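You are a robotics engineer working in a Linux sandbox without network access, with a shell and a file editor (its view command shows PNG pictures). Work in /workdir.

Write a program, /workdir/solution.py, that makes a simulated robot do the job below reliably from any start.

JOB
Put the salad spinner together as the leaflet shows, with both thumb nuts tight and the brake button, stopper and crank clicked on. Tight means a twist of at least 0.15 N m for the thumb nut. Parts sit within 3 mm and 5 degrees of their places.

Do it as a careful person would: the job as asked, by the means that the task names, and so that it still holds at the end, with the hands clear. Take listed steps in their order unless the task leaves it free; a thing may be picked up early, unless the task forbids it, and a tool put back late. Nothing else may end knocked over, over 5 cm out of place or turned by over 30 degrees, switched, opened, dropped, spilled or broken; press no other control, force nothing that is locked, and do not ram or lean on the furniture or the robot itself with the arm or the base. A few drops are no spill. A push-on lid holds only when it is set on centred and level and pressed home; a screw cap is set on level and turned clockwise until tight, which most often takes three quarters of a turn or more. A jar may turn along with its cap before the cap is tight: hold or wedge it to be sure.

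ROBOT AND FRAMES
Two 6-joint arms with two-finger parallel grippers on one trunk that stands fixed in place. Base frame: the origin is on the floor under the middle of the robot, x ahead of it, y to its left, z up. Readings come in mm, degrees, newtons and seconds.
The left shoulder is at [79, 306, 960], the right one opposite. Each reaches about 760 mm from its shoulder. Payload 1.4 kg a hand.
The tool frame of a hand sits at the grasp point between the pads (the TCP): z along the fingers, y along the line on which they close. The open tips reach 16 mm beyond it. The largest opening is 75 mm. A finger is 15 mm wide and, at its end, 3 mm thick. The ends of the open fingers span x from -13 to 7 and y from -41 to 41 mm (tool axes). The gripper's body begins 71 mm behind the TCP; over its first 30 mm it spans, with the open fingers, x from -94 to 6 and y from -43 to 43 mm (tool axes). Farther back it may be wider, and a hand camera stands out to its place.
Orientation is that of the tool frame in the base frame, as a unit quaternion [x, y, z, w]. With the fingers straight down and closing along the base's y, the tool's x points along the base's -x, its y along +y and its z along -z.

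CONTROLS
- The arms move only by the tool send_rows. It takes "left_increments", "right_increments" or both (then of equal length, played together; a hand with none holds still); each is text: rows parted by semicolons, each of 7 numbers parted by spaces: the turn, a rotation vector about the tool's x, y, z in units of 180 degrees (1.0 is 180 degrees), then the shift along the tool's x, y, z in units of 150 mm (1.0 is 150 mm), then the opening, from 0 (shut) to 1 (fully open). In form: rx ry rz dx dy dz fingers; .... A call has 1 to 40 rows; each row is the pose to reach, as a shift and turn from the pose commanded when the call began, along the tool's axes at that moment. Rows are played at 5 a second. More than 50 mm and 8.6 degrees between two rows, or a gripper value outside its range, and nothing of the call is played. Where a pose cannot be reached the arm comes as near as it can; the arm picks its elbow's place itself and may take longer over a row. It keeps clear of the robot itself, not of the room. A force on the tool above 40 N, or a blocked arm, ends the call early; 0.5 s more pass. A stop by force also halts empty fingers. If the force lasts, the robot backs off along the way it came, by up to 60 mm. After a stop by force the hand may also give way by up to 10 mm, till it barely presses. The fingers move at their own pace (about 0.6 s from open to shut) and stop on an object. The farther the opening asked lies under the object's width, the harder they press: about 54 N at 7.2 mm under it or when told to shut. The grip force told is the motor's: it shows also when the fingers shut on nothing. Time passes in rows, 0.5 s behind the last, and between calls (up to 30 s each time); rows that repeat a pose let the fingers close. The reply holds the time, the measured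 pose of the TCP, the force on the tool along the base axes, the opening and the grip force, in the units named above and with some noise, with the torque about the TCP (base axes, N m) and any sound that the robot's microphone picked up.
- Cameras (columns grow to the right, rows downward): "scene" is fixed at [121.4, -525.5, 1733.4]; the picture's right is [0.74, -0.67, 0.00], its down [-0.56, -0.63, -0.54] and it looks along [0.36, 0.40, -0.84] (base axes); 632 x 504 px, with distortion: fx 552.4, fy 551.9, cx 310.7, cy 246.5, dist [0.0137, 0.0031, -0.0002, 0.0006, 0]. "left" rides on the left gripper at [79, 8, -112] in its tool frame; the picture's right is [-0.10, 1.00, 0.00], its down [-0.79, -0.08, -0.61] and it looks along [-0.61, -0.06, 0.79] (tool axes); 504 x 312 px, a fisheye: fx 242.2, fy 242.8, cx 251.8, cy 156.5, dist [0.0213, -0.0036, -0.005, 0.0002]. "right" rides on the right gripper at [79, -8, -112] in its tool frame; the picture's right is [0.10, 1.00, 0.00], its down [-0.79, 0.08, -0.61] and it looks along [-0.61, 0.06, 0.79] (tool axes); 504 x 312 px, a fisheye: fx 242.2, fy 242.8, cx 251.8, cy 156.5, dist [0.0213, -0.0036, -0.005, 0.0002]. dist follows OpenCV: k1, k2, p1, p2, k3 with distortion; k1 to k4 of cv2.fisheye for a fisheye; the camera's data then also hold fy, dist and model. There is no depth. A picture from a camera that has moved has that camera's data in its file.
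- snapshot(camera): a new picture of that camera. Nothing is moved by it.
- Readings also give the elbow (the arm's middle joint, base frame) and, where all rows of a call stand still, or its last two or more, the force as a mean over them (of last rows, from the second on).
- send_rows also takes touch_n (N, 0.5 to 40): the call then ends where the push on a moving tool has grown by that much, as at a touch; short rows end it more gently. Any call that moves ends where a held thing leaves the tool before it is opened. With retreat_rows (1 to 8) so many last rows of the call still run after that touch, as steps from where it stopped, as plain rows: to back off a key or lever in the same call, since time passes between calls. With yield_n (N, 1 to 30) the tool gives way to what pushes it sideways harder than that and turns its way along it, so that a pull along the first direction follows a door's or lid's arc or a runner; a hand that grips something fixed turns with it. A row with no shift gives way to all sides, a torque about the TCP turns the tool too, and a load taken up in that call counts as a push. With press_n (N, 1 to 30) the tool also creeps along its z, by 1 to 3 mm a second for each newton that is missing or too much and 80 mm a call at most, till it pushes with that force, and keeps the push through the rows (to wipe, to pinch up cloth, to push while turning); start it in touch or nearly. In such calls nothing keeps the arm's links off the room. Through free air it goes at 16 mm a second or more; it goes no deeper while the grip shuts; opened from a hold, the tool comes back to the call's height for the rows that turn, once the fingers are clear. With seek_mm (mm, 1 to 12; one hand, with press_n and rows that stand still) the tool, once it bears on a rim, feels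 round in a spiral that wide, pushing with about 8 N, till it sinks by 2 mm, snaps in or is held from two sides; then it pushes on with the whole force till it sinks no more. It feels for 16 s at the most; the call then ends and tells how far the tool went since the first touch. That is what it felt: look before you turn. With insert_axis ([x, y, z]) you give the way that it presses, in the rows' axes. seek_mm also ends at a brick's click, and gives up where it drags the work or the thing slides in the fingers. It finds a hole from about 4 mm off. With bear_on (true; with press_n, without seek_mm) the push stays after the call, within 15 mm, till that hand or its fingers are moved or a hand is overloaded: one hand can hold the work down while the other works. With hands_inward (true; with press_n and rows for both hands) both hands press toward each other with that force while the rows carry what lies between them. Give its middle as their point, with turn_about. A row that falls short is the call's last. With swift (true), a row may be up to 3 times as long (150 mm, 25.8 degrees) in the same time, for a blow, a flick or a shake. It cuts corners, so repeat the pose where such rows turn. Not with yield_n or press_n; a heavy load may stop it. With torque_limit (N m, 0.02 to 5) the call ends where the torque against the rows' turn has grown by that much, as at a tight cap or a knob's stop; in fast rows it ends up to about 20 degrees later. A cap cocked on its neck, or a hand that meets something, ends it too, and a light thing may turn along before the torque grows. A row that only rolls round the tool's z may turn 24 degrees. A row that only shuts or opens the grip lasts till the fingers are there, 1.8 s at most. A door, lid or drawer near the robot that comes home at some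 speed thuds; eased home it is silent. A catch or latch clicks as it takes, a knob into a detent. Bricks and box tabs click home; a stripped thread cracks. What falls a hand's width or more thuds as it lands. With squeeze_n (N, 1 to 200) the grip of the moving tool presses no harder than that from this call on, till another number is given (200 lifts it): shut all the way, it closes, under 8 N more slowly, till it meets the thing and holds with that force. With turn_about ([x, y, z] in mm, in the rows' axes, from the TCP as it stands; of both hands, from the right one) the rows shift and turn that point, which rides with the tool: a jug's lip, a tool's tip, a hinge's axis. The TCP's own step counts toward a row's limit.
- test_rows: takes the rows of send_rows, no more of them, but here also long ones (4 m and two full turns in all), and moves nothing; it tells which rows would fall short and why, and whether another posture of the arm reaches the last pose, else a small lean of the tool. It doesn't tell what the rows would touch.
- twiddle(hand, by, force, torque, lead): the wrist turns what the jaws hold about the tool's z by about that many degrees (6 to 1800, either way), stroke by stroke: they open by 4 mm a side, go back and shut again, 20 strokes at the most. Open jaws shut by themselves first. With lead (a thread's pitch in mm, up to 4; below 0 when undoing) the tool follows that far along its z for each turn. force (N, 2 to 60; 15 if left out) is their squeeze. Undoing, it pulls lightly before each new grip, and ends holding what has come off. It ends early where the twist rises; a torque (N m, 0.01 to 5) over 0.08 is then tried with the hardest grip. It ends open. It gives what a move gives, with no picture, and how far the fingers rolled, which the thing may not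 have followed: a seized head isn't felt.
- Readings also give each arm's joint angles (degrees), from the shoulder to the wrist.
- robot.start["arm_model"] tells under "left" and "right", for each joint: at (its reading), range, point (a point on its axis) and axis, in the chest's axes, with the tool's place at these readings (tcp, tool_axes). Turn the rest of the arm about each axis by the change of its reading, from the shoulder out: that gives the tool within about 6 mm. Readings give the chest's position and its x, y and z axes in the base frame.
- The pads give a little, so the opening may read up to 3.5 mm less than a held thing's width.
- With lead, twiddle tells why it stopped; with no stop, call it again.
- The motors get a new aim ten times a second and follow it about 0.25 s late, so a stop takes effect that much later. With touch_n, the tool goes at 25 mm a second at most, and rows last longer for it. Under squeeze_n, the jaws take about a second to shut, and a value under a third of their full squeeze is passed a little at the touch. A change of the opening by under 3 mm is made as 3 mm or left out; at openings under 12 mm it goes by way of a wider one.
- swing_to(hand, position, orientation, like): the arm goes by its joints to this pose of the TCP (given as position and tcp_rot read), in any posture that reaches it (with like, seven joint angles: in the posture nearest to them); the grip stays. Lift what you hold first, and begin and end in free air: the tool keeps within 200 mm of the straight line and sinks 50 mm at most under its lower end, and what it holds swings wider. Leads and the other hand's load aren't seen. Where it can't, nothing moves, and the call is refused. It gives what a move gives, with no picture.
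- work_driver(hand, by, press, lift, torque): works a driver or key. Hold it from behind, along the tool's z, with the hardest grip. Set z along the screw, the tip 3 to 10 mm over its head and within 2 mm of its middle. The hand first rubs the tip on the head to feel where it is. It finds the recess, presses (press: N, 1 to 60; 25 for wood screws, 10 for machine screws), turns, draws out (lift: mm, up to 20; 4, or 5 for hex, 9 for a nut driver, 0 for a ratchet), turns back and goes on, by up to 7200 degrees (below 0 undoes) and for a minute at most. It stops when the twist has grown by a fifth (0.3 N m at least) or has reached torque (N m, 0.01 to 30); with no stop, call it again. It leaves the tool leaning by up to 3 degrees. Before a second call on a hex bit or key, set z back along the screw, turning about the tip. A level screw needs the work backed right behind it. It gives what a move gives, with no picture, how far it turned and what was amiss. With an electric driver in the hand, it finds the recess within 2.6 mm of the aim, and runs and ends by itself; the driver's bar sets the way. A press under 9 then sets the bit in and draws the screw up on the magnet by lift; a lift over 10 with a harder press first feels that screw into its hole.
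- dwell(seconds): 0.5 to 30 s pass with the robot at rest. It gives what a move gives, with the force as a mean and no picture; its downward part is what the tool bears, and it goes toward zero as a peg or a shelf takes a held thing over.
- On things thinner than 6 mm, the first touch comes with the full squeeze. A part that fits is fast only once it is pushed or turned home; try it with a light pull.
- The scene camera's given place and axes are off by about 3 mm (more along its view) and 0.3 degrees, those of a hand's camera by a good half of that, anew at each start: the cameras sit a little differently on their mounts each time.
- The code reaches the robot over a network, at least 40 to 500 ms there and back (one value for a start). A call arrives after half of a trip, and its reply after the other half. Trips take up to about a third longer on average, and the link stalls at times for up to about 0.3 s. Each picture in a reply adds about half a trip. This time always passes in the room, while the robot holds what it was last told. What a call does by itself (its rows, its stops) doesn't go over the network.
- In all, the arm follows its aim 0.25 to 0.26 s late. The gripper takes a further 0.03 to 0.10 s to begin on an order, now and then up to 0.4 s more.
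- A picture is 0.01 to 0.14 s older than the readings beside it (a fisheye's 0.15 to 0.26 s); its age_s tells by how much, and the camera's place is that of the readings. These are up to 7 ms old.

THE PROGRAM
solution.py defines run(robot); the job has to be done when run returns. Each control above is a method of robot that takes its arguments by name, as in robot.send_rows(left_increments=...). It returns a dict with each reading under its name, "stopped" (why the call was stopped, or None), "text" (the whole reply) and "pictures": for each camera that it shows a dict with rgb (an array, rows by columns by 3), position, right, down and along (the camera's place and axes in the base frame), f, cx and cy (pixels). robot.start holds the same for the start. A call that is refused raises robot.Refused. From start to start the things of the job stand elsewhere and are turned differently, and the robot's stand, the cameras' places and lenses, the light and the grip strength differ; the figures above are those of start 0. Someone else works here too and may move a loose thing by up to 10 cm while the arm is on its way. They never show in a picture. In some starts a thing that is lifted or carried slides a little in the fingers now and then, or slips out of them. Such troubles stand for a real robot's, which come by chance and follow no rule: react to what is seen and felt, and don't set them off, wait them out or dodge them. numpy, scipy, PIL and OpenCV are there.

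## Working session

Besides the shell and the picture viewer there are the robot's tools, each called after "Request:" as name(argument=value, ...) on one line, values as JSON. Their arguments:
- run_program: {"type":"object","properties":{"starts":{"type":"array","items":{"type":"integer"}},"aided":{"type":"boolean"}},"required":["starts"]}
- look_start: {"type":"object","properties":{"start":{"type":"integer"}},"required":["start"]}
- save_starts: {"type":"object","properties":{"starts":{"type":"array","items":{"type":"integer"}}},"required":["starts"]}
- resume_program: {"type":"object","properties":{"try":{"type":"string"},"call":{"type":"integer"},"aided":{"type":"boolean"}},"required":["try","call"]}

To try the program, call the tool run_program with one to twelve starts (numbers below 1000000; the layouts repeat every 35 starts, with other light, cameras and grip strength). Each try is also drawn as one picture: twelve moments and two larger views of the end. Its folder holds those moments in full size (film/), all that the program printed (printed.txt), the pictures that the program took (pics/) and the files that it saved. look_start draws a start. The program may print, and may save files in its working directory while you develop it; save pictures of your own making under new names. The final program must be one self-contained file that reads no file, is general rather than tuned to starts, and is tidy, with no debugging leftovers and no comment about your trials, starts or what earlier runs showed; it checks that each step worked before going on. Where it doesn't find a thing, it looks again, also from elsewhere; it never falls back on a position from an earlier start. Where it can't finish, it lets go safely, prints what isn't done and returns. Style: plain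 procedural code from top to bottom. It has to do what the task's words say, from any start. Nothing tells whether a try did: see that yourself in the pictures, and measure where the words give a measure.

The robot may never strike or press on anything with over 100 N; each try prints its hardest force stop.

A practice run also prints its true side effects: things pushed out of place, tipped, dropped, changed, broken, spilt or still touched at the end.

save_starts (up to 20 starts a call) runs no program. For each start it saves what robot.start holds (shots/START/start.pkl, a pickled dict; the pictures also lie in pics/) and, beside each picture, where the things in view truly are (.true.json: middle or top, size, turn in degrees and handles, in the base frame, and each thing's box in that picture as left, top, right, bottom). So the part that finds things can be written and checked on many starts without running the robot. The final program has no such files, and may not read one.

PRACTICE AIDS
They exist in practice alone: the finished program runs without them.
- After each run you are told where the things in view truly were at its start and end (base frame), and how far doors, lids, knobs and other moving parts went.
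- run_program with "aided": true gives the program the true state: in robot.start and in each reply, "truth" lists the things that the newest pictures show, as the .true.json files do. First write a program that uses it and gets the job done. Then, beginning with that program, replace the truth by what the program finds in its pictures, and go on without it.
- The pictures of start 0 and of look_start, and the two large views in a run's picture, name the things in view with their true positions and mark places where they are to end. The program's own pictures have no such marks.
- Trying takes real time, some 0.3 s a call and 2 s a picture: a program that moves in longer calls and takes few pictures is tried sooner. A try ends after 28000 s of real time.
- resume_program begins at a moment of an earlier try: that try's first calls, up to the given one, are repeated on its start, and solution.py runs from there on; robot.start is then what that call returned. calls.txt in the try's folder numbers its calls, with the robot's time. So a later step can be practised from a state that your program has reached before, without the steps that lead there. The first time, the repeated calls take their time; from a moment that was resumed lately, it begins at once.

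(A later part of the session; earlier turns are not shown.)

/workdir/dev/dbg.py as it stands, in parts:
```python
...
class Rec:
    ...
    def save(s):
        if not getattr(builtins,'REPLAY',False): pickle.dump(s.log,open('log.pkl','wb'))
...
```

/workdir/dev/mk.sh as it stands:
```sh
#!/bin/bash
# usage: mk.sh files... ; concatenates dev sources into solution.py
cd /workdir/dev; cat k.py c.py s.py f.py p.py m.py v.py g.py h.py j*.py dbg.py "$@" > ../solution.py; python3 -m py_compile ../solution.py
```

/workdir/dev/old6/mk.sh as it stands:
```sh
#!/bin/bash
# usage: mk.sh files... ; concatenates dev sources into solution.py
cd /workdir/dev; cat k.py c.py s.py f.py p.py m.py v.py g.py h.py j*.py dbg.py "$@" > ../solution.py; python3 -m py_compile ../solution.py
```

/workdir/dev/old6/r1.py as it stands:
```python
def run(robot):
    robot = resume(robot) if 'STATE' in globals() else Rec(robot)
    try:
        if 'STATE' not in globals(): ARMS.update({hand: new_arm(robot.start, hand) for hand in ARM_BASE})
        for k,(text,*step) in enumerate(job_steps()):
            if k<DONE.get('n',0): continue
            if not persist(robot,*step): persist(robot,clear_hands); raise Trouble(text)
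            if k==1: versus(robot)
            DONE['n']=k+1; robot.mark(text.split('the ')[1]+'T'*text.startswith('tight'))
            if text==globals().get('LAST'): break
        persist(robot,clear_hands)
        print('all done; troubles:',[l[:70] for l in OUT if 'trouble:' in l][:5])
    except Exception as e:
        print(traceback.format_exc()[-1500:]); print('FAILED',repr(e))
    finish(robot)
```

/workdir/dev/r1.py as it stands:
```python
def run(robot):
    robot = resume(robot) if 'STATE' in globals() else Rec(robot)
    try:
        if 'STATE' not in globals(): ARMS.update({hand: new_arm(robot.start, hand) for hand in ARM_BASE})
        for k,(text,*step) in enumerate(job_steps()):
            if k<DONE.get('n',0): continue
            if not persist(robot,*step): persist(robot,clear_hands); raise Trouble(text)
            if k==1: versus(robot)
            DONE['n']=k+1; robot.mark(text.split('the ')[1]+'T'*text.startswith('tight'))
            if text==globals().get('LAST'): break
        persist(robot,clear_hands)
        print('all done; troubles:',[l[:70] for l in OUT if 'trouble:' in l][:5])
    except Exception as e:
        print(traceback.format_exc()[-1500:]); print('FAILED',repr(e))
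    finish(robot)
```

View /tmp/a.png

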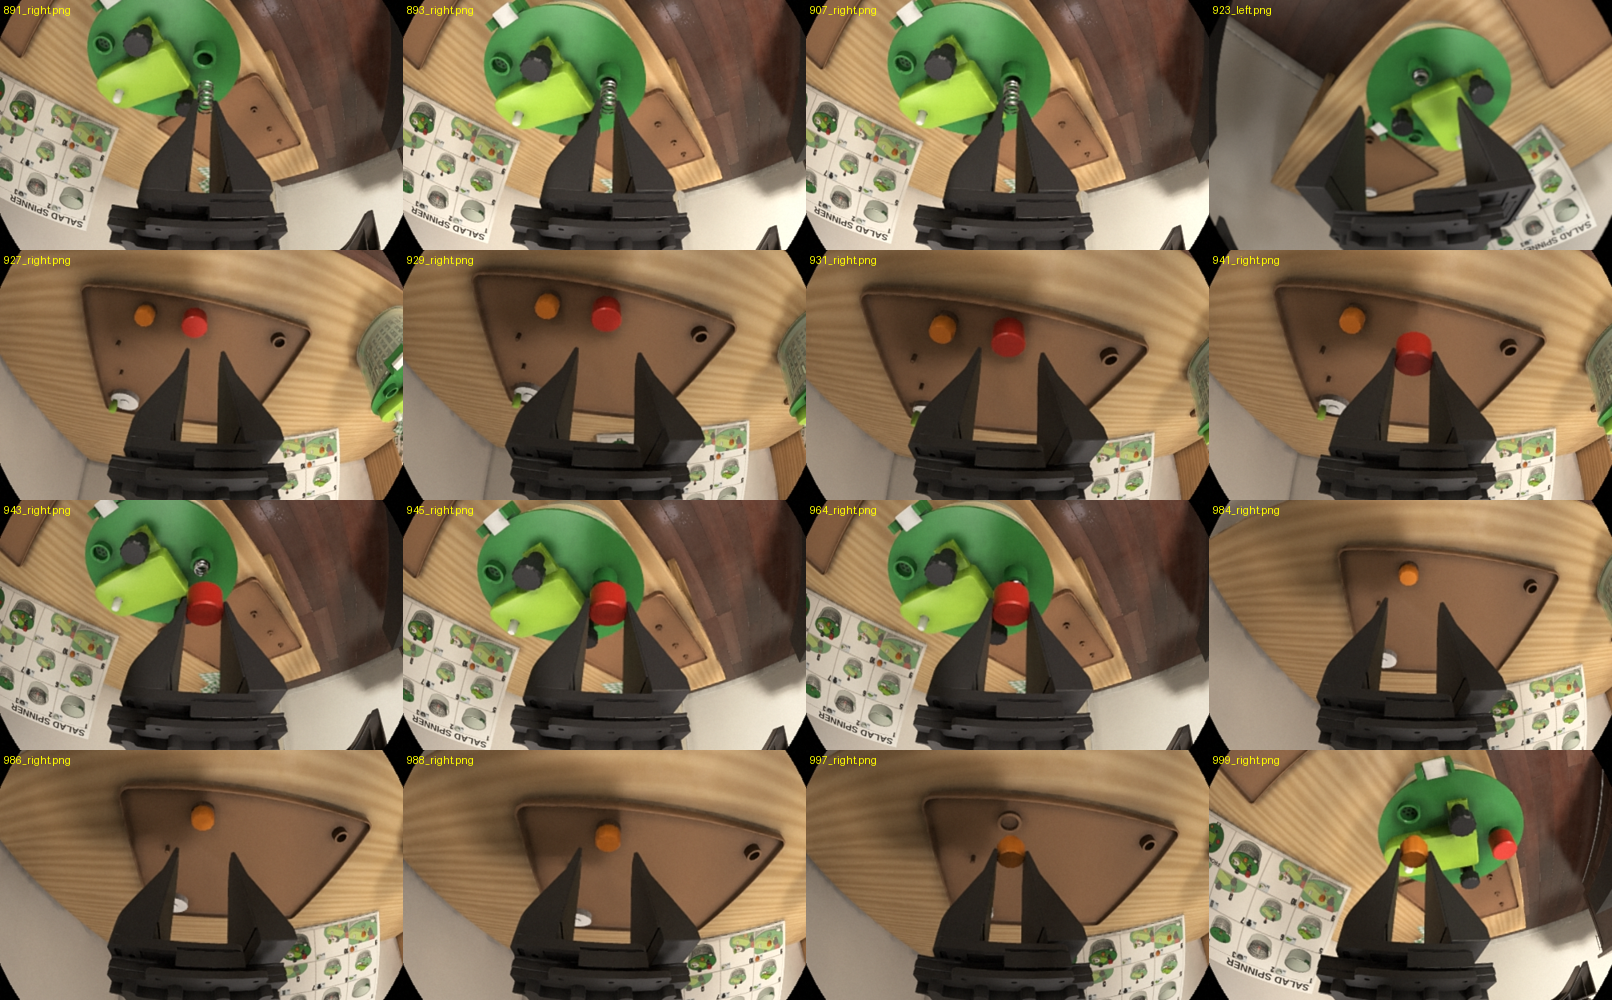

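View /tmp/b.png

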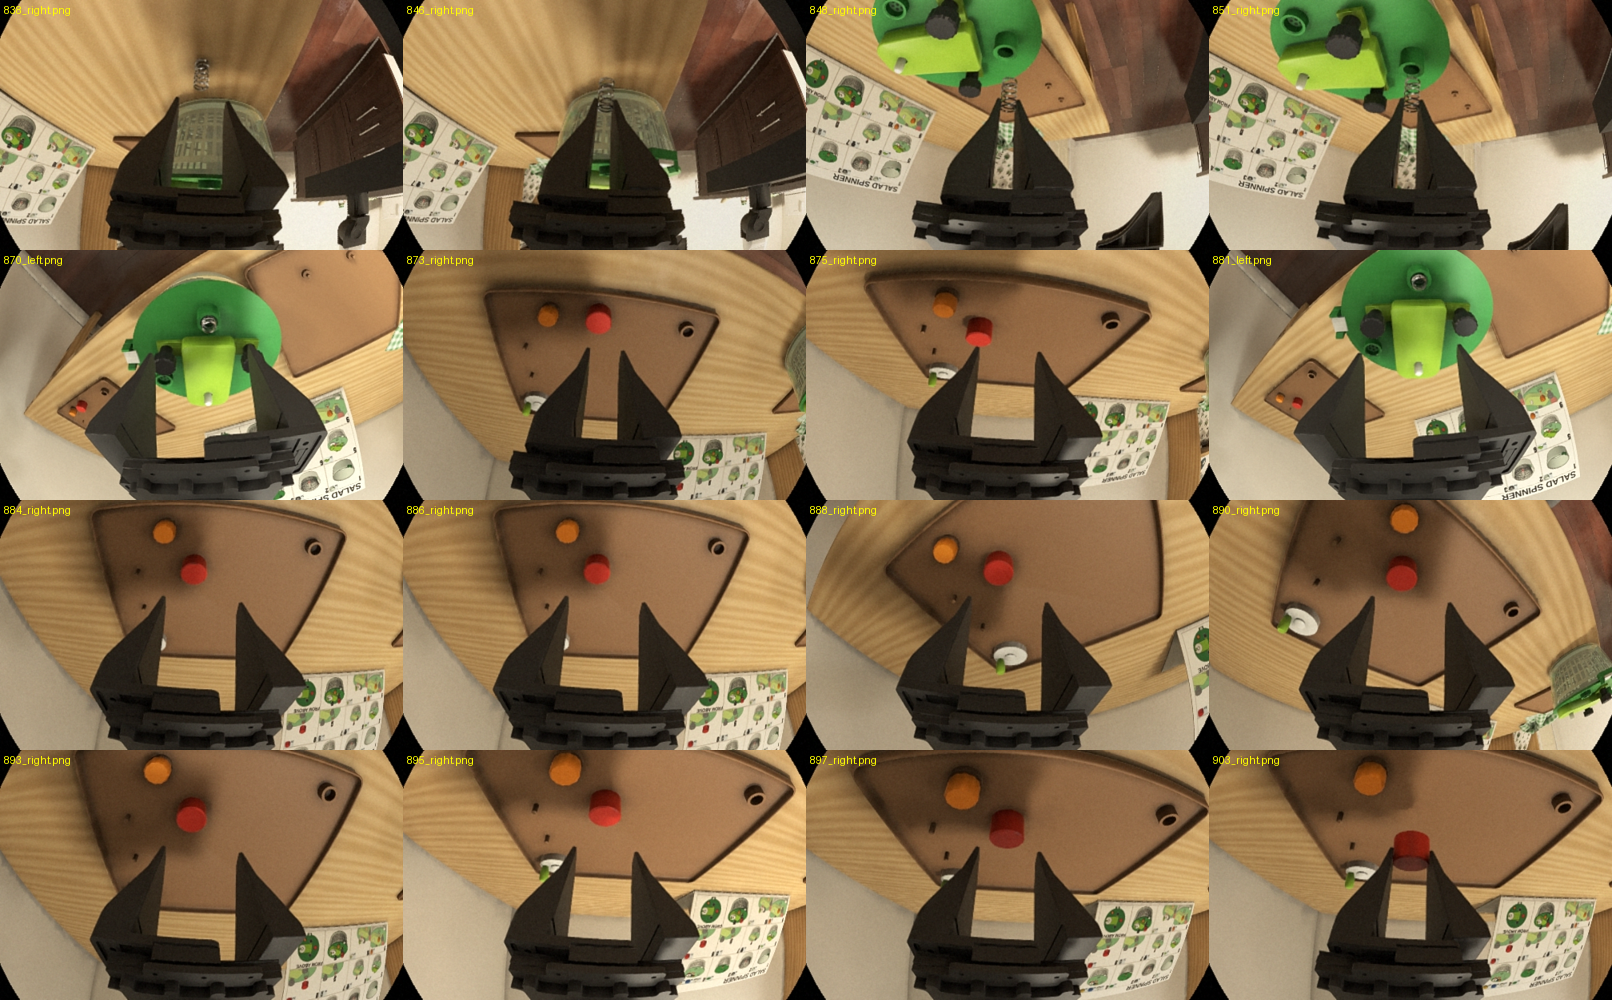

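```bash
cd /workdir; python3 - <<'EOF'
from PIL import Image,ImageDraw
import glob
fs=sorted(glob.glob('runs/049_start1005/pics/*.png'),key=lambda f:int(f.split('/')[-1].split('_')[0]))[-16:]
W,H=403,250; M=Image.new('RGB',(4*W,(len(fs)+3)//4*H))
for k,f in enumerate(fs):
    i=Image.open(f).convert('RGB').resize((W,H)); ImageDraw.Draw(i).text((4,4),f.split('/')[-1],fill='yellow'); M.paste(i,(k%4*W,k//4*H))
M.save('/tmp/a.png')
EOF
```

```text
(no output)
```

View /tmp/a.png

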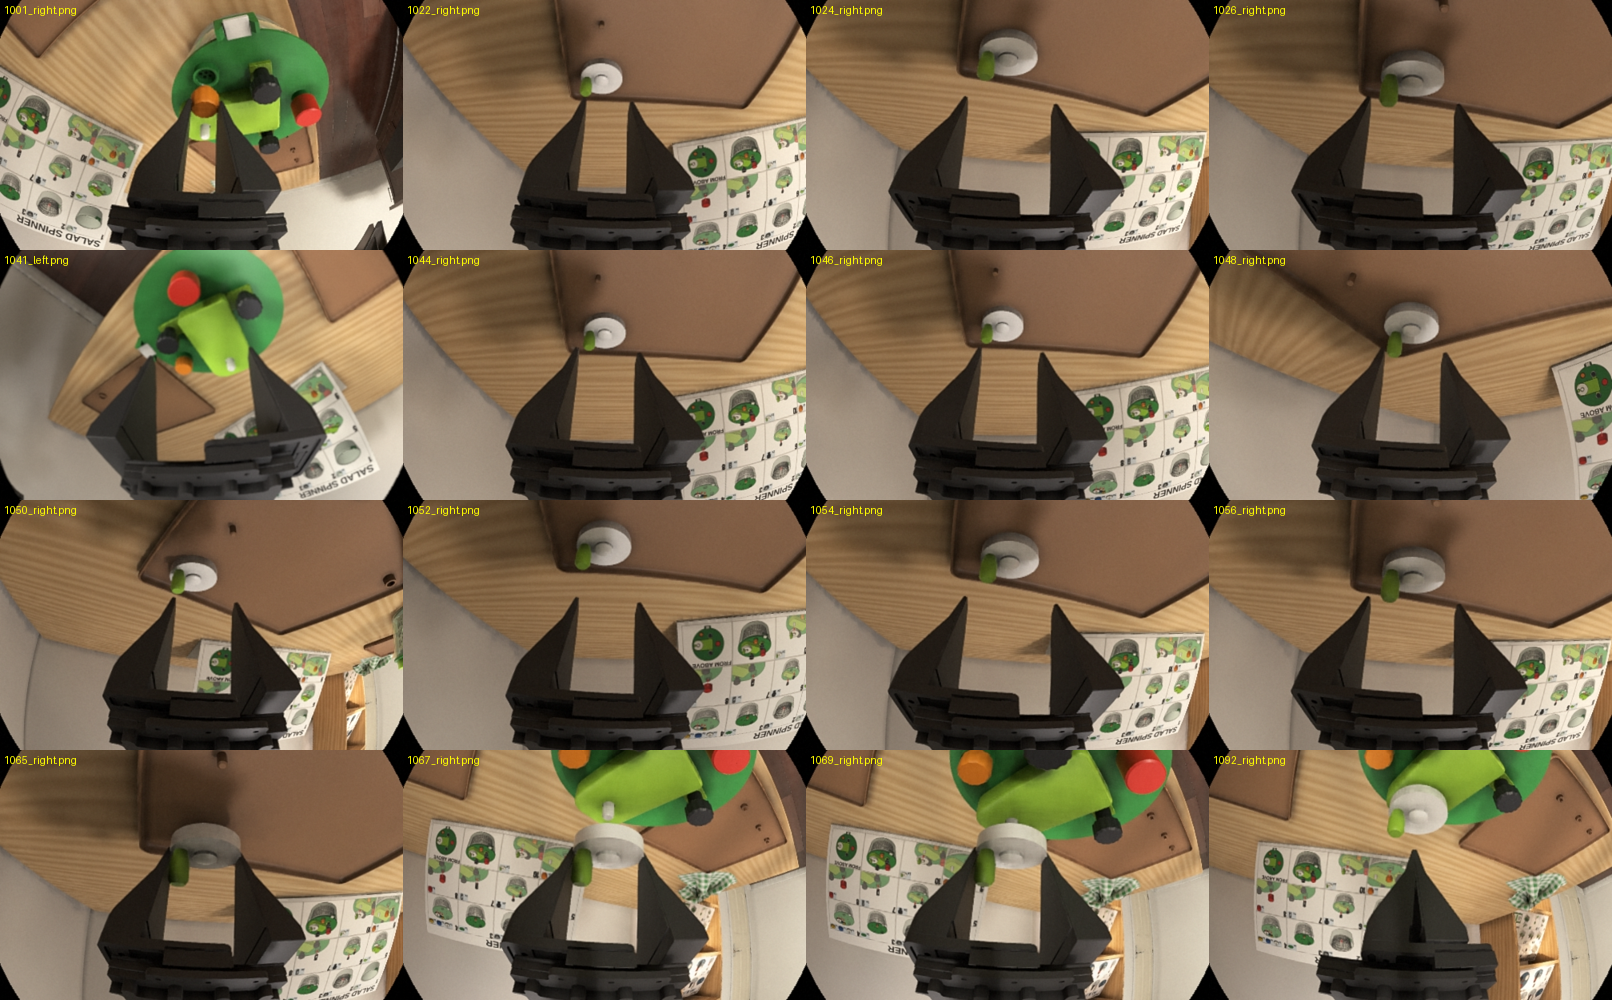

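```bash
cd /workdir/dev; cmp ../solution.py final_v1.py && ./mk.sh r1.py
```

```text
(no output)
```

Request:
run_program(starts=[280,281,282,283,284,285,286,287,288,289,290,291], aided=true)

```text
start 280: the program ran to its end; ended at 2701 s after 974 calls; force stops 0; side effects: none; picture: runs/050_start280/film.png
truly, at the start (base frame, mm): spinner bowl middle [457.0, -131.0, 790.0], turned 178.0 degrees; spinner basket middle [624.0, 194.0, 792.0], turned -92.0 degrees; spinner lid middle [608.0, -388.0, 758.0], turned -97.0 degrees; yellow pinion middle [500.0, 234.0, 755.0], turned -92.0 degrees; blue idler gear middle [497.0, 164.0, 755.0], turned -92.0 degrees; white drive gear middle [494.0, 79.0, 766.0], turned -92.0 degrees; gear cover middle [619.0, 52.0, 753.0], turned -92.0 degrees; brake spring middle [620.0, -186.0, 753.0], turned 48.0 degrees; thumb nut middle [575.0, -531.0, 758.0], turned -97.0 degrees; thumb nut middle [517.0, -524.0, 758.0], turned -97.0 degrees; crank wheel middle [648.0, -539.0, 761.0], turned -97.0 degrees; brake button middle [475.0, -423.0, 754.0], turned -97.0 degrees; rinse stopper middle [468.0, -480.0, 754.0], turned -97.0 degrees; first spinner tray middle [576.0, 136.0, 748.0], turned -92.0 degrees; second spinner tray middle [575.0, -430.0, 747.0], turned -97.0 degrees
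truly, at the end (base frame, mm): spinner bowl middle [452.0, -93.0, 790.0], turned -155.0 degrees; spinner basket middle [454.0, -99.0, 798.0], turned -154.0 degrees; spinner lid middle [451.0, -94.0, 838.0], turned -155.0 degrees; yellow pinion middle [453.0, -99.0, 839.0], turned -153.0 degrees; blue idler gear middle [433.0, -109.0, 839.0], turned -113.0 degrees; white drive gear middle [405.0, -122.0, 850.0], turned -153.0 degrees; gear cover middle [429.0, -112.0, 843.0], turned -155.0 degrees; thumb nut middle [445.0, -53.0, 853.0], turned -66.0 degrees; crank wheel middle [405.0, -122.0, 873.0], turned -31.0 degrees; brake button middle [503.0, -77.0, 854.0], turned -56.0 degrees; rinse stopper middle [398.0, -64.0, 845.0], turned -43.0 degrees; second spinner tray middle [575.0, -430.0, 747.0], turned -97.0 degrees
 974 all done; troubles: []

start 281: the program ran to its end; ended at 2134 s after 878 calls; force stops 0; side effects: none; picture: runs/050_start281/film.png
truly, at the start (base frame, mm): spinner bowl middle [429.0, 49.0, 790.0], turned -107.0 degrees; spinner basket middle [477.0, 388.0, 792.0], turned -87.0 degrees; spinner lid middle [484.0, -235.0, 758.0], turned -73.0 degrees; yellow pinion middle [349.0, 416.0, 755.0], turned -87.0 degrees; blue idler gear middle [353.0, 346.0, 755.0], turned -87.0 degrees; white drive gear middle [357.0, 262.0, 766.0], turned -87.0 degrees; gear cover middle [484.0, 246.0, 753.0], turned -87.0 degrees; brake spring middle [493.0, -90.0, 753.0], turned -99.0 degrees; thumb nut middle [512.0, -379.0, 758.0], turned -73.0 degrees; thumb nut middle [457.0, -397.0, 758.0], turned -73.0 degrees; crank wheel middle [582.0, -357.0, 761.0], turned -73.0 degrees; brake button middle [377.0, -322.0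, 754.0], turned -73.0 degrees; rinse stopper middle [394.0, -377.0, 754.0], turned -73.0 degrees; first spinner tray middle [434.0, 326.0, 748.0], turned -87.0 degrees; second spinner tray middle [471.0, -287.0, 747.0], turned -73.0 degrees
truly, at the end (base frame, mm): spinner bowl middle [369.0, 9.0, 790.0], turned -21.0 degrees; spinner basket middle [372.0, 15.0, 798.0], turned -141.0 degrees; spinner lid middle [370.0, 10.0, 838.0], turned -21.0 degrees; white drive gear middle [422.0, -4.0, 850.0], turned -136.0 degrees; gear cover middle [398.0, 5.0, 843.0], turned -21.0 degrees; brake spring middle [322.0, 35.0, 847.0], turned -77.0 degrees; thumb nut middle [344.0, -23.0, 853.0], turned -43.0 degrees; thumb nut middle [378.0, 63.0, 853.0], turned -41.0 degrees; crank wheel middle [422.0, -4.0, 873.0], turned -22.0 degrees; brake button middle [322.0, 35.0, 854.0], turned -50.0 degrees; rinse stopper middle [386.0, -50.0, 845.0], turned -18.0 degrees; first spinner tray middle [434.0, 326.0, 748.0], turned -87.0 degrees; second spinner tray middle [471.0, -287.0, 747.0], turned -73.0 degrees
 878 all done; troubles: []

start 282: the program ran to its end; ended at 2613 s after 915 calls; force stops 0; side effects: none; picture: runs/050_start282/film.png
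truly, at the start (base frame, mm): spinner bowl middle [561.0, -20.0, 790.0], turned 66.0 degrees; spinner basket middle [562.0, 349.0, 792.0], turned -91.0 degrees; spinner lid middle [622.0, -283.0, 758.0], turned -92.0 degrees; yellow pinion middle [437.0, 387.0, 755.0], turned -91.0 degrees; blue idler gear middle [436.0, 317.0, 755.0], turned -91.0 degrees; white drive gear middle [434.0, 232.0, 766.0], turned -91.0 degrees; gear cover middle [559.0, 207.0, 753.0], turned -91.0 degrees; brake spring middle [413.0, -71.0, 753.0], turned -175.0 degrees; thumb nut middle [600.0, -429.0, 758.0], turned -92.0 degrees; thumb nut middle [542.0, -427.0, 758.0], turned -92.0 degrees; crank wheel middle [673.0, -431.0, 761.0], turned -92.0 degrees; brake button middle [492.0, -330.0, 754.0], turned -92.0 degrees; rinse stopper middle [490.0, -387.0, 754.0], turned -92.0 degrees; first spinner tray middle [515.0, 290.0, 748.0], turned -91.0 degrees; second spinner tray middle [592.0, -328.0, 747.0], turned -92.0 degrees
truly, at the end (base frame, mm): spinner bowl middle [449.0, 58.0, 790.0], turned 14.0 degrees; spinner basket middle [448.0, 63.0, 798.0], turned -106.0 degrees; spinner lid middle [449.0, 57.0, 838.0], turned 14.0 degrees; white drive gear middle [500.0, 75.0, 850.0], turned -100.0 degrees; gear cover middle [473.0, 69.0, 843.0], turned 14.0 degrees; brake spring middle [396.0, 49.0, 847.0], turned -162.0 degrees; thumb nut middle [425.0, 104.0, 853.0], turned -55.0 degrees; thumb nut middle [447.0, 15.0, 853.0], turned -73.0 degrees; crank wheel middle [500.0, 75.0, 873.0], turned -41.0 degrees; brake button middle [395.0, 50.0, 854.0], turned -48.0 degrees; rinse stopper middle [496.0, 17.0, 845.0], turned -47.0 degrees; first spinner tray middle [515.0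, 291.0, 748.0], turned -92.0 degrees; second spinner tray middle [591.0, -329.0, 747.0], turned -92.0 degrees
 915 all done; troubles: []

start 283: the program ran to its end; ended at 2207 s after 912 calls; force stops 0; side effects: none; picture: runs/050_start283/film.png
truly, at the start (base frame, mm): spinner bowl middle [426.0, -79.0, 790.0], turned -74.0 degrees; spinner basket middle [496.0, 295.0, 792.0], turned -90.0 degrees; spinner lid middle [491.0, -312.0, 758.0], turned -86.0 degrees; yellow pinion middle [370.0, 330.0, 755.0], turned -90.0 degrees; blue idler gear middle [370.0, 260.0, 755.0], turned -90.0 degrees; white drive gear middle [370.0, 175.0, 766.0], turned -90.0 degrees; gear cover middle [496.0, 153.0, 753.0], turned -90.0 degrees; brake spring middle [301.0, -245.0, 753.0], turned 167.0 degrees; thumb nut middle [485.0, -459.0, 758.0], turned -86.0 degrees; thumb nut middle [427.0, -463.0, 758.0], turned -86.0 degrees; crank wheel middle [558.0, -454.0, 761.0], turned -86.0 degrees; brake button middle [367.0, -371.0, 754.0], turned -86.0 degrees; rinse stopper middle [370.0, -428.0, 754.0], turned -86.0 degrees; second spinner tray middle [466.0, -360.0, 747.0], turned -86.0 degrees; first spinner tray middle [450.0, 235.0, 748.0], turned -90.0 degrees
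truly, at the end (base frame, mm): spinner bowl middle [359.0, -10.0, 790.0], turned -30.0 degrees; spinner basket middle [361.0, -5.0, 798.0], turned -151.0 degrees; spinner lid middle [358.0, -11.0, 838.0], turned -30.0 degrees; white drive gear middle [408.0, -32.0, 850.0], turned -89.0 degrees; gear cover middle [384.0, -19.0, 843.0], turned -30.0 degrees; brake spring middle [314.0, 22.0, 847.0], turned -143.0 degrees; thumb nut middle [327.0, -39.0, 853.0], turned -50.0 degrees; thumb nut middle [374.0, 40.0, 853.0], turned -48.0 degrees; crank wheel middle [408.0, -32.0, 873.0], turned -29.0 degrees; brake button middle [314.0, 22.0, 854.0], turned -68.0 degrees; rinse stopper middle [364.0, -72.0, 845.0], turned -25.0 degrees; second spinner tray middle [466.0, -360.0, 747.0], turned -86.0 degrees; first spinner tray middle [450.0, 236.0, 748.0], turned -90.0 degrees; green napkin middle [621.0, 507.0, 757.0], its own corners [[702.0, 569.0, 741.0], [646.0, 468.0, 741.0], [628.0, 361.0, 741.0], [510.0, 589.0, 741.0]], 40% lying open
 912 all done; troubles: [ 784 trouble: the button isnt where it was]

start 284: the program ran to its end; ended at 2297 s after 878 calls; force stops 0; side effects: none; picture: runs/050_start284/film.png
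truly, at the start (base frame, mm): spinner bowl middle [412.0, -34.0, 790.0], turned 86.0 degrees; spinner basket middle [561.0, 309.0, 792.0], turned -87.0 degrees; spinner lid middle [541.0, -272.0, 758.0], turned -84.0 degrees; yellow pinion middle [433.0, 338.0, 755.0], turned -87.0 degrees; blue idler gear middle [437.0, 268.0, 755.0], turned -87.0 degrees; white drive gear middle [441.0, 183.0, 766.0], turned -87.0 degrees; gear cover middle [568.0, 167.0, 753.0], turned -87.0 degrees; brake spring middle [363.0, -158.0, 753.0], turned -103.0 degrees; thumb nut middle [540.0, -419.0, 758.0], turned -84.0 degrees; thumb nut middle [482.0, -424.0, 758.0], turned -84.0 degrees; crank wheel middle [612.0, -411.0, 761.0], turned -84.0 degrees; brake button middle [419.0, -335.0, 754.0], turned -84.0 degrees; rinse stopper middle [425.0, -392.0, 754.0], turned -84.0 degrees; second spinner tray middle [518.0, -320.0, 747.0], turned -84.0 degrees; first spinner tray middle [518.0, 247.0, 748.0], turned -87.0 degrees
truly, at the end (base frame, mm): spinner bowl middle [410.0, -38.0, 790.0], turned 81.0 degrees; spinner basket middle [403.0, -37.0, 798.0], turned -158.0 degrees; spinner lid middle [410.0, -38.0, 838.0], turned 82.0 degrees; blue idler gear middle [406.0, -16.0, 839.0], turned 175.0 degrees; white drive gear middle [411.0, 16.0, 850.0], turned -98.0 degrees; gear cover middle [406.0, -11.0, 843.0], turned 82.0 degrees; thumb nut middle [447.0, -56.0, 853.0], turned -73.0 degrees; thumb nut middle [356.0, -43.0, 853.0], turned -58.0 degrees; crank wheel middle [411.0, 16.0, 873.0], turned -39.0 degrees; brake button middle [395.0, -91.0, 854.0], turned -46.0 degrees; rinse stopper middle [464.0, -10.0, 845.0], turned -33.0 degrees; second spinner tray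 middle [518.0, -320.0, 747.0], turned -84.0 degrees; first spinner tray middle [518.0, 247.0, 748.0], turned -87.0 degrees
 878 all done; troubles: []

start 285: the program ran to its end; ended at 2168 s after 880 calls; force stops 0; side effects: none; picture: runs/050_start285/film.png
truly, at the start (base frame, mm): spinner bowl middle [487.0, -5.0, 790.0], turned -89.0 degrees; spinner basket middle [484.0, 327.0, 792.0], turned -86.0 degrees; spinner lid middle [500.0, -301.0, 758.0], turned -91.0 degrees; yellow pinion middle [356.0, 353.0, 755.0], turned -86.0 degrees; blue idler gear middle [361.0, 283.0, 755.0], turned -86.0 degrees; white drive gear middle [367.0, 198.0, 766.0], turned -86.0 degrees; gear cover middle [494.0, 185.0, 753.0], turned -86.0 degrees; brake spring middle [446.0, -120.0, 753.0], turned 105.0 degrees; thumb nut middle [482.0, -447.0, 758.0], turned -91.0 degrees; thumb nut middle [424.0, -446.0, 758.0], turned -91.0 degrees; crank wheel middle [555.0, -448.0, 761.0], turned -91.0 degrees; brake button middle [371.0, -350.0, 754.0], turned -91.0 degrees; rinse stopper middle [371.0, -407.0, 754.0], turned -91.0 degrees; second spinner tray middle [472.0, -347.0, 747.0], turned -91.0 degrees; first spinner tray middle [443.0, 263.0, 748.0], turned -86.0 degrees
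truly, at the end (base frame, mm): spinner bowl middle [370.0, 15.0, 790.0], turned -4.0 degrees; spinner basket middle [371.0, 22.0, 798.0], turned -124.0 degrees; spinner lid middle [370.0, 16.0, 838.0], turned -4.0 degrees; gear cover middle [398.0, 20.0, 843.0], turned -4.0 degrees; brake spring middle [317.0, 25.0, 847.0], turned 129.0 degrees; thumb nut middle [355.0, -23.0, 853.0], turned -61.0 degrees; thumb nut middle [362.0, 69.0, 853.0], turned -43.0 degrees; crank wheel middle [425.0, 18.0, 873.0], turned -3.0 degrees; brake button middle [317.0, 26.0, 854.0], turned -33.0 degrees; rinse stopper middle [402.0, -37.0, 845.0], turned -21.0 degrees; first spinner tray middle [443.0, 263.0, 748.0], turned -86.0 degrees; second spinner tray middle [471.0, -346.0, 747.0], turned -91.0 degrees
 880 all done; troubles: []

start 286: the program ran to its end; ended at 2329 s after 976 calls; force stops 0; side effects: none; picture: runs/050_start286/film.png
truly, at the start (base frame, mm): spinner bowl middle [417.0, 7.0, 790.0], turned -70.0 degrees; spinner basket middle [546.0, 345.0, 792.0], turned -90.0 degrees; spinner lid middle [566.0, -237.0, 758.0], turned -84.0 degrees; yellow pinion middle [420.0, 380.0, 755.0], turned -90.0 degrees; blue idler gear middle [420.0, 310.0, 755.0], turned -90.0 degrees; white drive gear middle [420.0, 225.0, 766.0], turned -90.0 degrees; gear cover middle [546.0, 203.0, 753.0], turned -90.0 degrees; brake spring middle [416.0, -196.0, 757.0], turned 53.0 degrees; thumb nut middle [565.0, -384.0, 758.0], turned -84.0 degrees; thumb nut middle [507.0, -390.0, 758.0], turned -84.0 degrees; crank wheel middle [637.0, -377.0, 761.0], turned -84.0 degrees; brake button middle [444.0, -301.0, 754.0], turned -84.0 degrees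; rinse stopper middle [450.0, -357.0, 754.0], turned -84.0 degrees; first spinner tray middle [500.0, 285.0, 748.0], turned -90.0 degrees; second spinner tray middle [543.0, -286.0, 747.0], turned -84.0 degrees
truly, at the end (base frame, mm): spinner bowl middle [415.0, -2.0, 790.0], turned -84.0 degrees; spinner basket middle [422.0, -2.0, 798.0], turned -145.0 degrees; spinner lid middle [415.0, -3.0, 838.0], turned -85.0 degrees; gear cover middle [425.0, -29.0, 843.0], turned -84.0 degrees; brake spring middle [417.0, 52.0, 847.0], turned 74.0 degrees; thumb nut middle [466.0, 14.0, 853.0], turned -74.0 degrees; thumb nut middle [375.0, 6.0, 853.0], turned -83.0 degrees; crank wheel middle [427.0, -56.0, 873.0], turned -25.0 degrees; brake button middle [417.0, 52.0, 854.0], turned -35.0 degrees; rinse stopper middle [369.0, -43.0, 845.0], turned -50.0 degrees; first spinner tray middle [500.0, 285.0, 748.0], turned -90.0 degrees; second spinner tray middle [542.0, -286.0, 747.0], turned -85.0 degrees
 976 all done; troubles: []

start 287: the program ran to its end; ended at 2397 s after 965 calls; force stops 0; side effects: none; picture: runs/050_start287/film.png
truly, at the start (base frame, mm): spinner bowl middle [536.0, -24.0, 790.0], turned -91.0 degrees; spinner basket middle [529.0, 321.0, 792.0], turned -94.0 degrees; spinner lid middle [524.0, -306.0, 758.0], turned -89.0 degrees; yellow pinion middle [406.0, 364.0, 755.0], turned -94.0 degrees; blue idler gear middle [402.0, 294.0, 755.0], turned -94.0 degrees; white drive gear middle [396.0, 209.0, 766.0], turned -94.0 degrees; gear cover middle [521.0, 180.0, 753.0], turned -94.0 degrees; brake spring middle [354.0, -94.0, 753.0], turned -55.0 degrees; thumb nut middle [512.0, -452.0, 758.0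], turned -89.0 degrees; thumb nut middle [454.0, -454.0, 758.0], turned -89.0 degrees; crank wheel middle [585.0, -451.0, 761.0], turned -89.0 degrees; brake button middle [397.0, -360.0, 754.0], turned -89.0 degrees; rinse stopper middle [399.0, -417.0, 754.0], turned -89.0 degrees; second spinner tray middle [497.0, -353.0, 747.0], turned -89.0 degrees; first spinner tray middle [480.0, 264.0, 748.0], turned -94.0 degrees
truly, at the end (base frame, mm): spinner bowl middle [414.0, 47.0, 790.0], turned -131.0 degrees; spinner basket middle [418.0, 43.0, 798.0], turned -131.0 degrees; spinner lid middle [412.0, 47.0, 838.0], turned -131.0 degrees; white drive gear middle [381.0, 2.0, 850.0], turned -129.0 degrees; gear cover middle [398.0, 22.0, 843.0], turned -131.0 degrees; brake spring middle [453.0, 83.0, 847.0], turned -40.0 degrees; thumb nut middle [391.0, 82.0, 853.0], turned -54.0 degrees; thumb nut middle [460.0, 21.0, 853.0], turned -61.0 degrees; crank wheel middle [381.0, 2.0, 873.0], turned -11.0 degrees; brake button middle [453.0, 83.0, 854.0], turned -35.0 degrees; rinse stopper middle [351.0, 53.0, 845.0], turned -26.0 degrees; second spinner tray middle [497.0, -353.0, 747.0], turned -89.0 degrees; first spinner tray middle [480.0, 264.0, 748.0], turned -94.0 degrees
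 965 all done; troubles: []

start 288: the program ran to its end; ended at 2017 s after 887 calls; force stops 0; side effects: none; picture: runs/050_start288/film.png
truly, at the start (base frame, mm): spinner bowl middle [524.0, -144.0, 790.0], turned -92.0 degrees; spinner basket middle [565.0, 217.0, 792.0], turned -93.0 degrees; spinner lid middle [523.0, -374.0, 758.0], turned -90.0 degrees; yellow pinion middle [441.0, 258.0, 755.0], turned -93.0 degrees; blue idler gear middle [438.0, 188.0, 755.0], turned -93.0 degrees; white drive gear middle [434.0, 103.0, 766.0], turned -93.0 degrees; gear cover middle [559.0, 75.0, 753.0], turned -93.0 degrees; brake spring middle [390.0, -204.0, 753.0], turned 62.0 degrees; thumb nut middle [507.0, -520.0, 758.0], turned -90.0 degrees; thumb nut middle [449.0, -520.0, 758.0], turned -90.0 degrees; crank wheel middle [580.0, -519.0, 761.0], turned -90.0 degrees; brake button middle [395.0, -425.0, 754.0], turned -90.0 degrees; rinse stopper middle [395.0, -482.0, 754.0], turned -90.0 degrees; second spinner tray middle [495.0, -420.0, 747.0], turned -90.0 degrees; first spinner tray middle [517.0, 159.0, 748.0], turned -93.0 degrees; green napkin middle [671.0, 457.0, 757.0], its own corners [[752.0, 519.0, 741.0], [696.0, 418.0, 741.0], [678.0, 311.0, 741.0], [560.0, 539.0, 741.0]], 40% lying open
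truly, at the end (base frame, mm): spinner bowl middle [401.0, -77.0, 790.0], turned -121.0 degrees; spinner basket middle [406.0, -79.0, 798.0], turned -121.0 degrees; spinner lid middle [401.0, -76.0, 838.0], turned -120.0 degrees; yellow pinion middle [406.0, -79.0, 839.0], turned -121.0 degrees; gear cover middle [393.0, -102.0, 843.0], turned -121.0 degrees; thumb nut middle [372.0, -45.0, 853.0], turned -55.0 degrees; thumb nut middle [452.0, -92.0, 853.0], turned -54.0 degrees; crank wheel middle [379.0, -125.0, 873.0], turned -60.0 degrees; brake button middle [433.0, -32.0, 854.0], turned -33.0 degrees; rinse stopper middle [340.0, -82.0, 845.0], turned -15.0 degrees; second spinner tray middle [494.0, -419.0, 747.0], turned -90.0 degrees; first spinner tray middle [515.0, 158.0, 748.0], turned -92.0 degrees
 887 all done; troubles: []

start 289: the program ran to its end; ended at 2264 s after 878 calls; force stops 0; side effects: none; picture: runs/050_start289/film.png
truly, at the start (base frame, mm): spinner bowl middle [402.0, -107.0, 790.0], turned -85.0 degrees; spinner basket middle [442.0, 225.0, 792.0], turned -92.0 degrees; spinner lid middle [416.0, -380.0, 758.0], turned -86.0 degrees; yellow pinion middle [318.0, 265.0, 755.0], turned -92.0 degrees; blue idler gear middle [315.0, 195.0, 755.0], turned -92.0 degrees; white drive gear middle [311.0, 110.0, 766.0], turned -92.0 degrees; gear cover middle [436.0, 83.0, 753.0], turned -92.0 degrees; brake spring middle [439.0, -225.0, 753.0], turned -116.0 degrees; thumb nut middle [410.0, -527.0, 758.0], turned -86.0 degrees; thumb nut middle [352.0, -531.0, 758.0], turned -86.0 degrees; crank wheel middle [483.0, -522.0, 761.0], turned -86.0 degrees; brake button middle [292.0, -440.0, 754.0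], turned -86.0 degrees; rinse stopper middle [296.0, -497.0, 754.0], turned -86.0 degrees; first spinner tray middle [394.0, 166.0, 748.0], turned -92.0 degrees; second spinner tray middle [391.0, -428.0, 747.0], turned -86.0 degrees
truly, at the end (base frame, mm): spinner bowl middle [334.0, -70.0, 790.0], turned 22.0 degrees; spinner basket middle [332.0, -64.0, 798.0], turned -158.0 degrees; spinner lid middle [335.0, -71.0, 838.0], turned 22.0 degrees; yellow pinion middle [332.0, -65.0, 839.0], turned -158.0 degrees; gear cover middle [357.0, -55.0, 843.0], turned 22.0 degrees; brake spring middle [283.0, -85.0, 847.0], turned -82.0 degrees; thumb nut middle [338.0, -112.0, 853.0], turned -52.0 degrees; thumb nut middle [304.0, -27.0, 853.0], turned -34.0 degrees; crank wheel middle [382.0, -45.0, 873.0], turned -39.0 degrees; brake button middle [282.0, -85.0, 854.0], turned -4.0 degrees; rinse stopper middle [387.0, -104.0, 845.0], turned -19.0 degrees; second spinner tray middle [391.0, -428.0, 747.0], turned -86.0 degrees; first spinner tray middle [394.0, 167.0, 748.0], turned -92.0 degrees; green napkin middle [571.0, 457.0, 757.0], its own corners [[652.0, 519.0, 741.0], [596.0, 418.0, 741.0], [578.0, 311.0, 741.0], [460.0, 539.0, 741.0]], 40% lying open
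 878 all done; troubles: []

start 290: the program ran to its end; ended at 2204 s after 931 calls; force stops 0; side effects: none; picture: runs/050_start290/film.png
truly, at the start (base frame, mm): spinner bowl middle [524.0, 35.0, 790.0], turned 115.0 degrees; spinner basket middle [576.0, 403.0, 792.0], turned -90.0 degrees; spinner lid middle [598.0, -206.0, 758.0], turned -85.0 degrees; yellow pinion middle [451.0, 439.0, 755.0], turned -90.0 degrees; blue idler gear middle [450.0, 369.0, 755.0], turned -90.0 degrees; white drive gear middle [450.0, 284.0, 766.0], turned -90.0 degrees; gear cover middle [576.0, 261.0, 753.0], turned -90.0 degrees; brake spring middle [400.0, -109.0, 753.0], turned -32.0 degrees; thumb nut middle [595.0, -353.0, 758.0], turned -85.0 degrees; thumb nut middle [537.0, -357.0, 758.0], turned -85.0 degrees; crank wheel middle [667.0, -347.0, 761.0], turned -85.0 degrees; brake button middle [475.0, -267.0, 754.0], turned -85.0 degrees; rinse stopper middle [480.0, -324.0, 754.0], turned -85.0 degrees; first spinner tray middle [530.0, 343.0, 748.0], turned -90.0 degrees
truly, at the end (base frame, mm): spinner bowl middle [467.0, 61.0, 790.0], turned 43.0 degrees; spinner basket middle [462.0, 66.0, 798.0], turned -138.0 degrees; spinner lid middle [466.0, 61.0, 838.0], turned 43.0 degrees; gear cover middle [480.0, 84.0, 843.0], turned 43.0 degrees; thumb nut middle [422.0, 91.0, 853.0], turned -65.0 degrees; thumb nut middle [484.0, 24.0, 853.0], turned -65.0 degrees; crank wheel middle [501.0, 102.0, 873.0], turned -16.0 degrees; brake button middle [422.0, 29.0, 854.0], turned -57.0 degrees; rinse stopper middle [526.0, 49.0, 845.0], turned -40.0 degrees; first spinner tray middle [530.0, 344.0, 748.0], turned -90.0 degrees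; second spinner tray middle [574.0, -254.0, 747.0], turned -85.0 degrees
 931 all done; troubles: []

start 291: the program ran to its end; ended at 2269 s after 940 calls; force stops 0; side effects: none; picture: runs/050_start291/film.png
truly, at the start (base frame, mm): spinner bowl middle [476.0, -16.0, 790.0], turned -88.0 degrees; spinner basket middle [491.0, 320.0, 792.0], turned -93.0 degrees; spinner lid middle [500.0, -236.0, 758.0], turned -94.0 degrees; yellow pinion middle [367.0, 361.0, 755.0], turned -93.0 degrees; blue idler gear middle [364.0, 291.0, 755.0], turned -93.0 degrees; white drive gear middle [360.0, 206.0, 766.0], turned -93.0 degrees; gear cover middle [485.0, 178.0, 753.0], turned -93.0 degrees; brake spring middle [329.0, -84.0, 753.0], turned 144.0 degrees; thumb nut middle [474.0, -381.0, 758.0], turned -94.0 degrees; thumb nut middle [416.0, -377.0, 758.0], turned -94.0 degrees; crank wheel middle [547.0, -386.0, 761.0], turned -94.0 degrees; brake button middle [369.0, -278.0, 754.0], turned -94.0 degrees; rinse stopper middle [365.0, -335.0, 754.0], turned -94.0 degrees; second spinner tray middle [469.0, -280.0, 747.0], turned -94.0 degrees; first spinner tray middle [442.0, 262.0, 748.0], turned -93.0 degrees
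truly, at the end (base frame, mm): spinner bowl middle [389.0, 46.0, 790.0], turned 61.0 degrees; spinner basket middle [383.0, 49.0, 798.0], turned -120.0 degrees; spinner lid middle [388.0, 47.0, 838.0], turned 61.0 degrees; white drive gear middle [409.0, 97.0, 850.0], turned -121.0 degrees; gear cover middle [395.0, 73.0, 843.0], turned 61.0 degrees; brake spring middle [357.0, 3.0, 847.0], turned -156.0 degrees; thumb nut middle [337.0, 62.0, 853.0], turned -56.0 degrees; thumb nut middle [417.0, 17.0, 853.0], turned -72.0 degrees; crank wheel middle [409.0, 97.0, 873.0], turned -60.0 degrees; brake button middle [356.0, 3.0, 854.0], turned -49.0 degrees; rinse stopper middle [449.0, 54.0, 845.0], turned -33.0 degrees; first spinner tray middle [443.0, 263.0, 748.0], turned -93.0 degrees; second spinner tray middle [469.0, -280.0, 747.0], turned -94.0 degrees
 940 all done; troubles: []
```

```bash
cd /workdir/dev; cp final_v1.py ../solution.py; cd ..; for d in runs/050_*; do echo "-- $d"; grep -h -E "rises|tight after|trouble:|SLIP|stand up|!! [^N]|thud|crack" $d/out.txt | cut -c1-130; done | head -100
```

```text
-- runs/050_start280
 608   tight after 2195.0
 828   tight after 2195.0
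-- runs/050_start281
 522   tight after 2200.0
 540   held second nut q0.90 SLIP from 0.71 [ 0.6 -0.9 -1.9 -0.4 -1.1  0. ] gap 23.4 E[-1.3 0.1 -1.2 y0 t2]
 738   tight after 2195.0
-- runs/050_start282
 529   tight after 2195.0
 767   tight after 2190.0
-- runs/050_start283
 525   tight after 2195.0
 740   tight after 2200.0
 784 trouble: the button isnt where it was
 912 all done; troubles: [ 784 trouble: the button isnt where it was]
-- runs/050_start284
 487   tight after 2200.0
 718   tight after 2190.0
-- runs/050_start285
 495   tight after 2200.0
 709   tight after 2190.0
-- runs/050_start286
 598   tight after 2190.0
 827   tight after 2215.0
-- runs/050_start287
 153   held lid q0.70 SLIP from 0.19 [ 4.7 -5.7 13.8 -6.1 14.8  8.2] gap 20.4 E[0.9 -0.7 0.5 y-1 t17]
 562   tight after 2190.0
 793   tight after 2200.0
-- runs/050_start288
 539   tight after 2190.0
 753   tight after 2195.0
-- runs/050_start289
 526   tight after 2190.0
 742   tight after 2215.0
-- runs/050_start290
 139   held lid q0.72 SLIP from 0.50 [ 0.6 -1.4 -4.  -3.  -1.2  0.3] gap 20.4 E[0.1 0.0 1.3 y0 t5]
 306   held first nut q0.92 SLIP from 0.72 [ 0.4  0.6 -3.2  1.3 -0.7 -0. ] gap 23.5 E[0.7 -1.5 -0.3 y0 t4]
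 512   tight after 2190.0
 769   tight after 2200.0
-- runs/050_start291
 561   tight after 2190.0
 595   rises 2.4 2.6 R[-0.0 0.5 -1.0 y-108 t0]
 787   tight after 2190.0
```

```bash
cd /workdir && cmp solution.py dev/final_v1.py && echo same && python3 -m py_compile solution.py && echo compiles && wc -l solution.py && grep -nE "open\(|truth|pickle|imwrite|np\.save|np\.load|\.save\(" solution.py | head; grep -n "^def run" solution.py; grep -nE "#" solution.py | head -60
```

```text
same
compiles
2139 solution.py
2132:def run(robot):
15:# ---------------------------------------------------------------- poses
82:# ---------------------------------------------------------------- arm geometry
138:# ---------------------------------------------------------------- cameras
170:# ---------------------------------------------------------------- solid models
299:# ---------------------------------------------------------------- colours and edges
301:# Each colour is a stretch in the plane of log(red / green) and log(blue / green), from glossy to deep, and so wide.
423:# ---------------------------------------------------------------- the parts
500:# With the basket in it, the clear bowl is known by the basket's wall.
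507:# Where each thing at rest was last seen, by name; the names of those that are put together; and maps of the table.
509:# The solids of the parts that are fast on the lid, in its axes: they help to see how it lies.
572:# ---------------------------------------------------------------- moving the arms
581:# An arm's errors: six joint offsets, the shift and turn of its camera, the shoulder's give, and the shift of its
582:# TCP in a middle posture, where the offsets act by these levers.
773:# ---------------------------------------------------------------- looking
958:        # Under glare, yellow pales to straw.
995:# ---------------------------------------------------------------- finding the arms' errors
1043:# ---------------------------------------------------------------- choosing poses
1138:# ---------------------------------------------------------------- handling
1146:# The part's name for each grip that came up empty.
1165:# Where on its axis a fallen part is taken, and how wide it is there.
1411:            # A picture tells little of how far off a small part is, so that much is kept from the look before.
1414:    # A part that the fingers have missed is taken to lie a little lower than it seems.
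1464:# ---------------------------------------------------------------- the survey
1644:    # Upside down a part shows more edges, which are harder to match in full.
1671:    # Both hands look at the bowl once more, in turn, which ties the two arms together.
1696:    # The parts with hexagons lie square to the cover on their tray.
1701:# ---------------------------------------------------------------- putting it together
1864:# Shifts along and across the hand's heading, to try where a part sticks; and turns, to find a hexagon's fit.
1892:        # Fingertips that reach below a part touch down first, and leave it the last bit to slide.
1900:            # It stands on the well's rim, whose height tells how far it is from the camera.
1937:        # Where the hand can't tip it as it lies, it is first laid down elsewhere, turned to be tipped toward the robot.
1962:        # The held lid hides the bowl, so the empty hand looks at it from where it will hold the lid.
2086:# ---------------------------------------------------------------- the job
```

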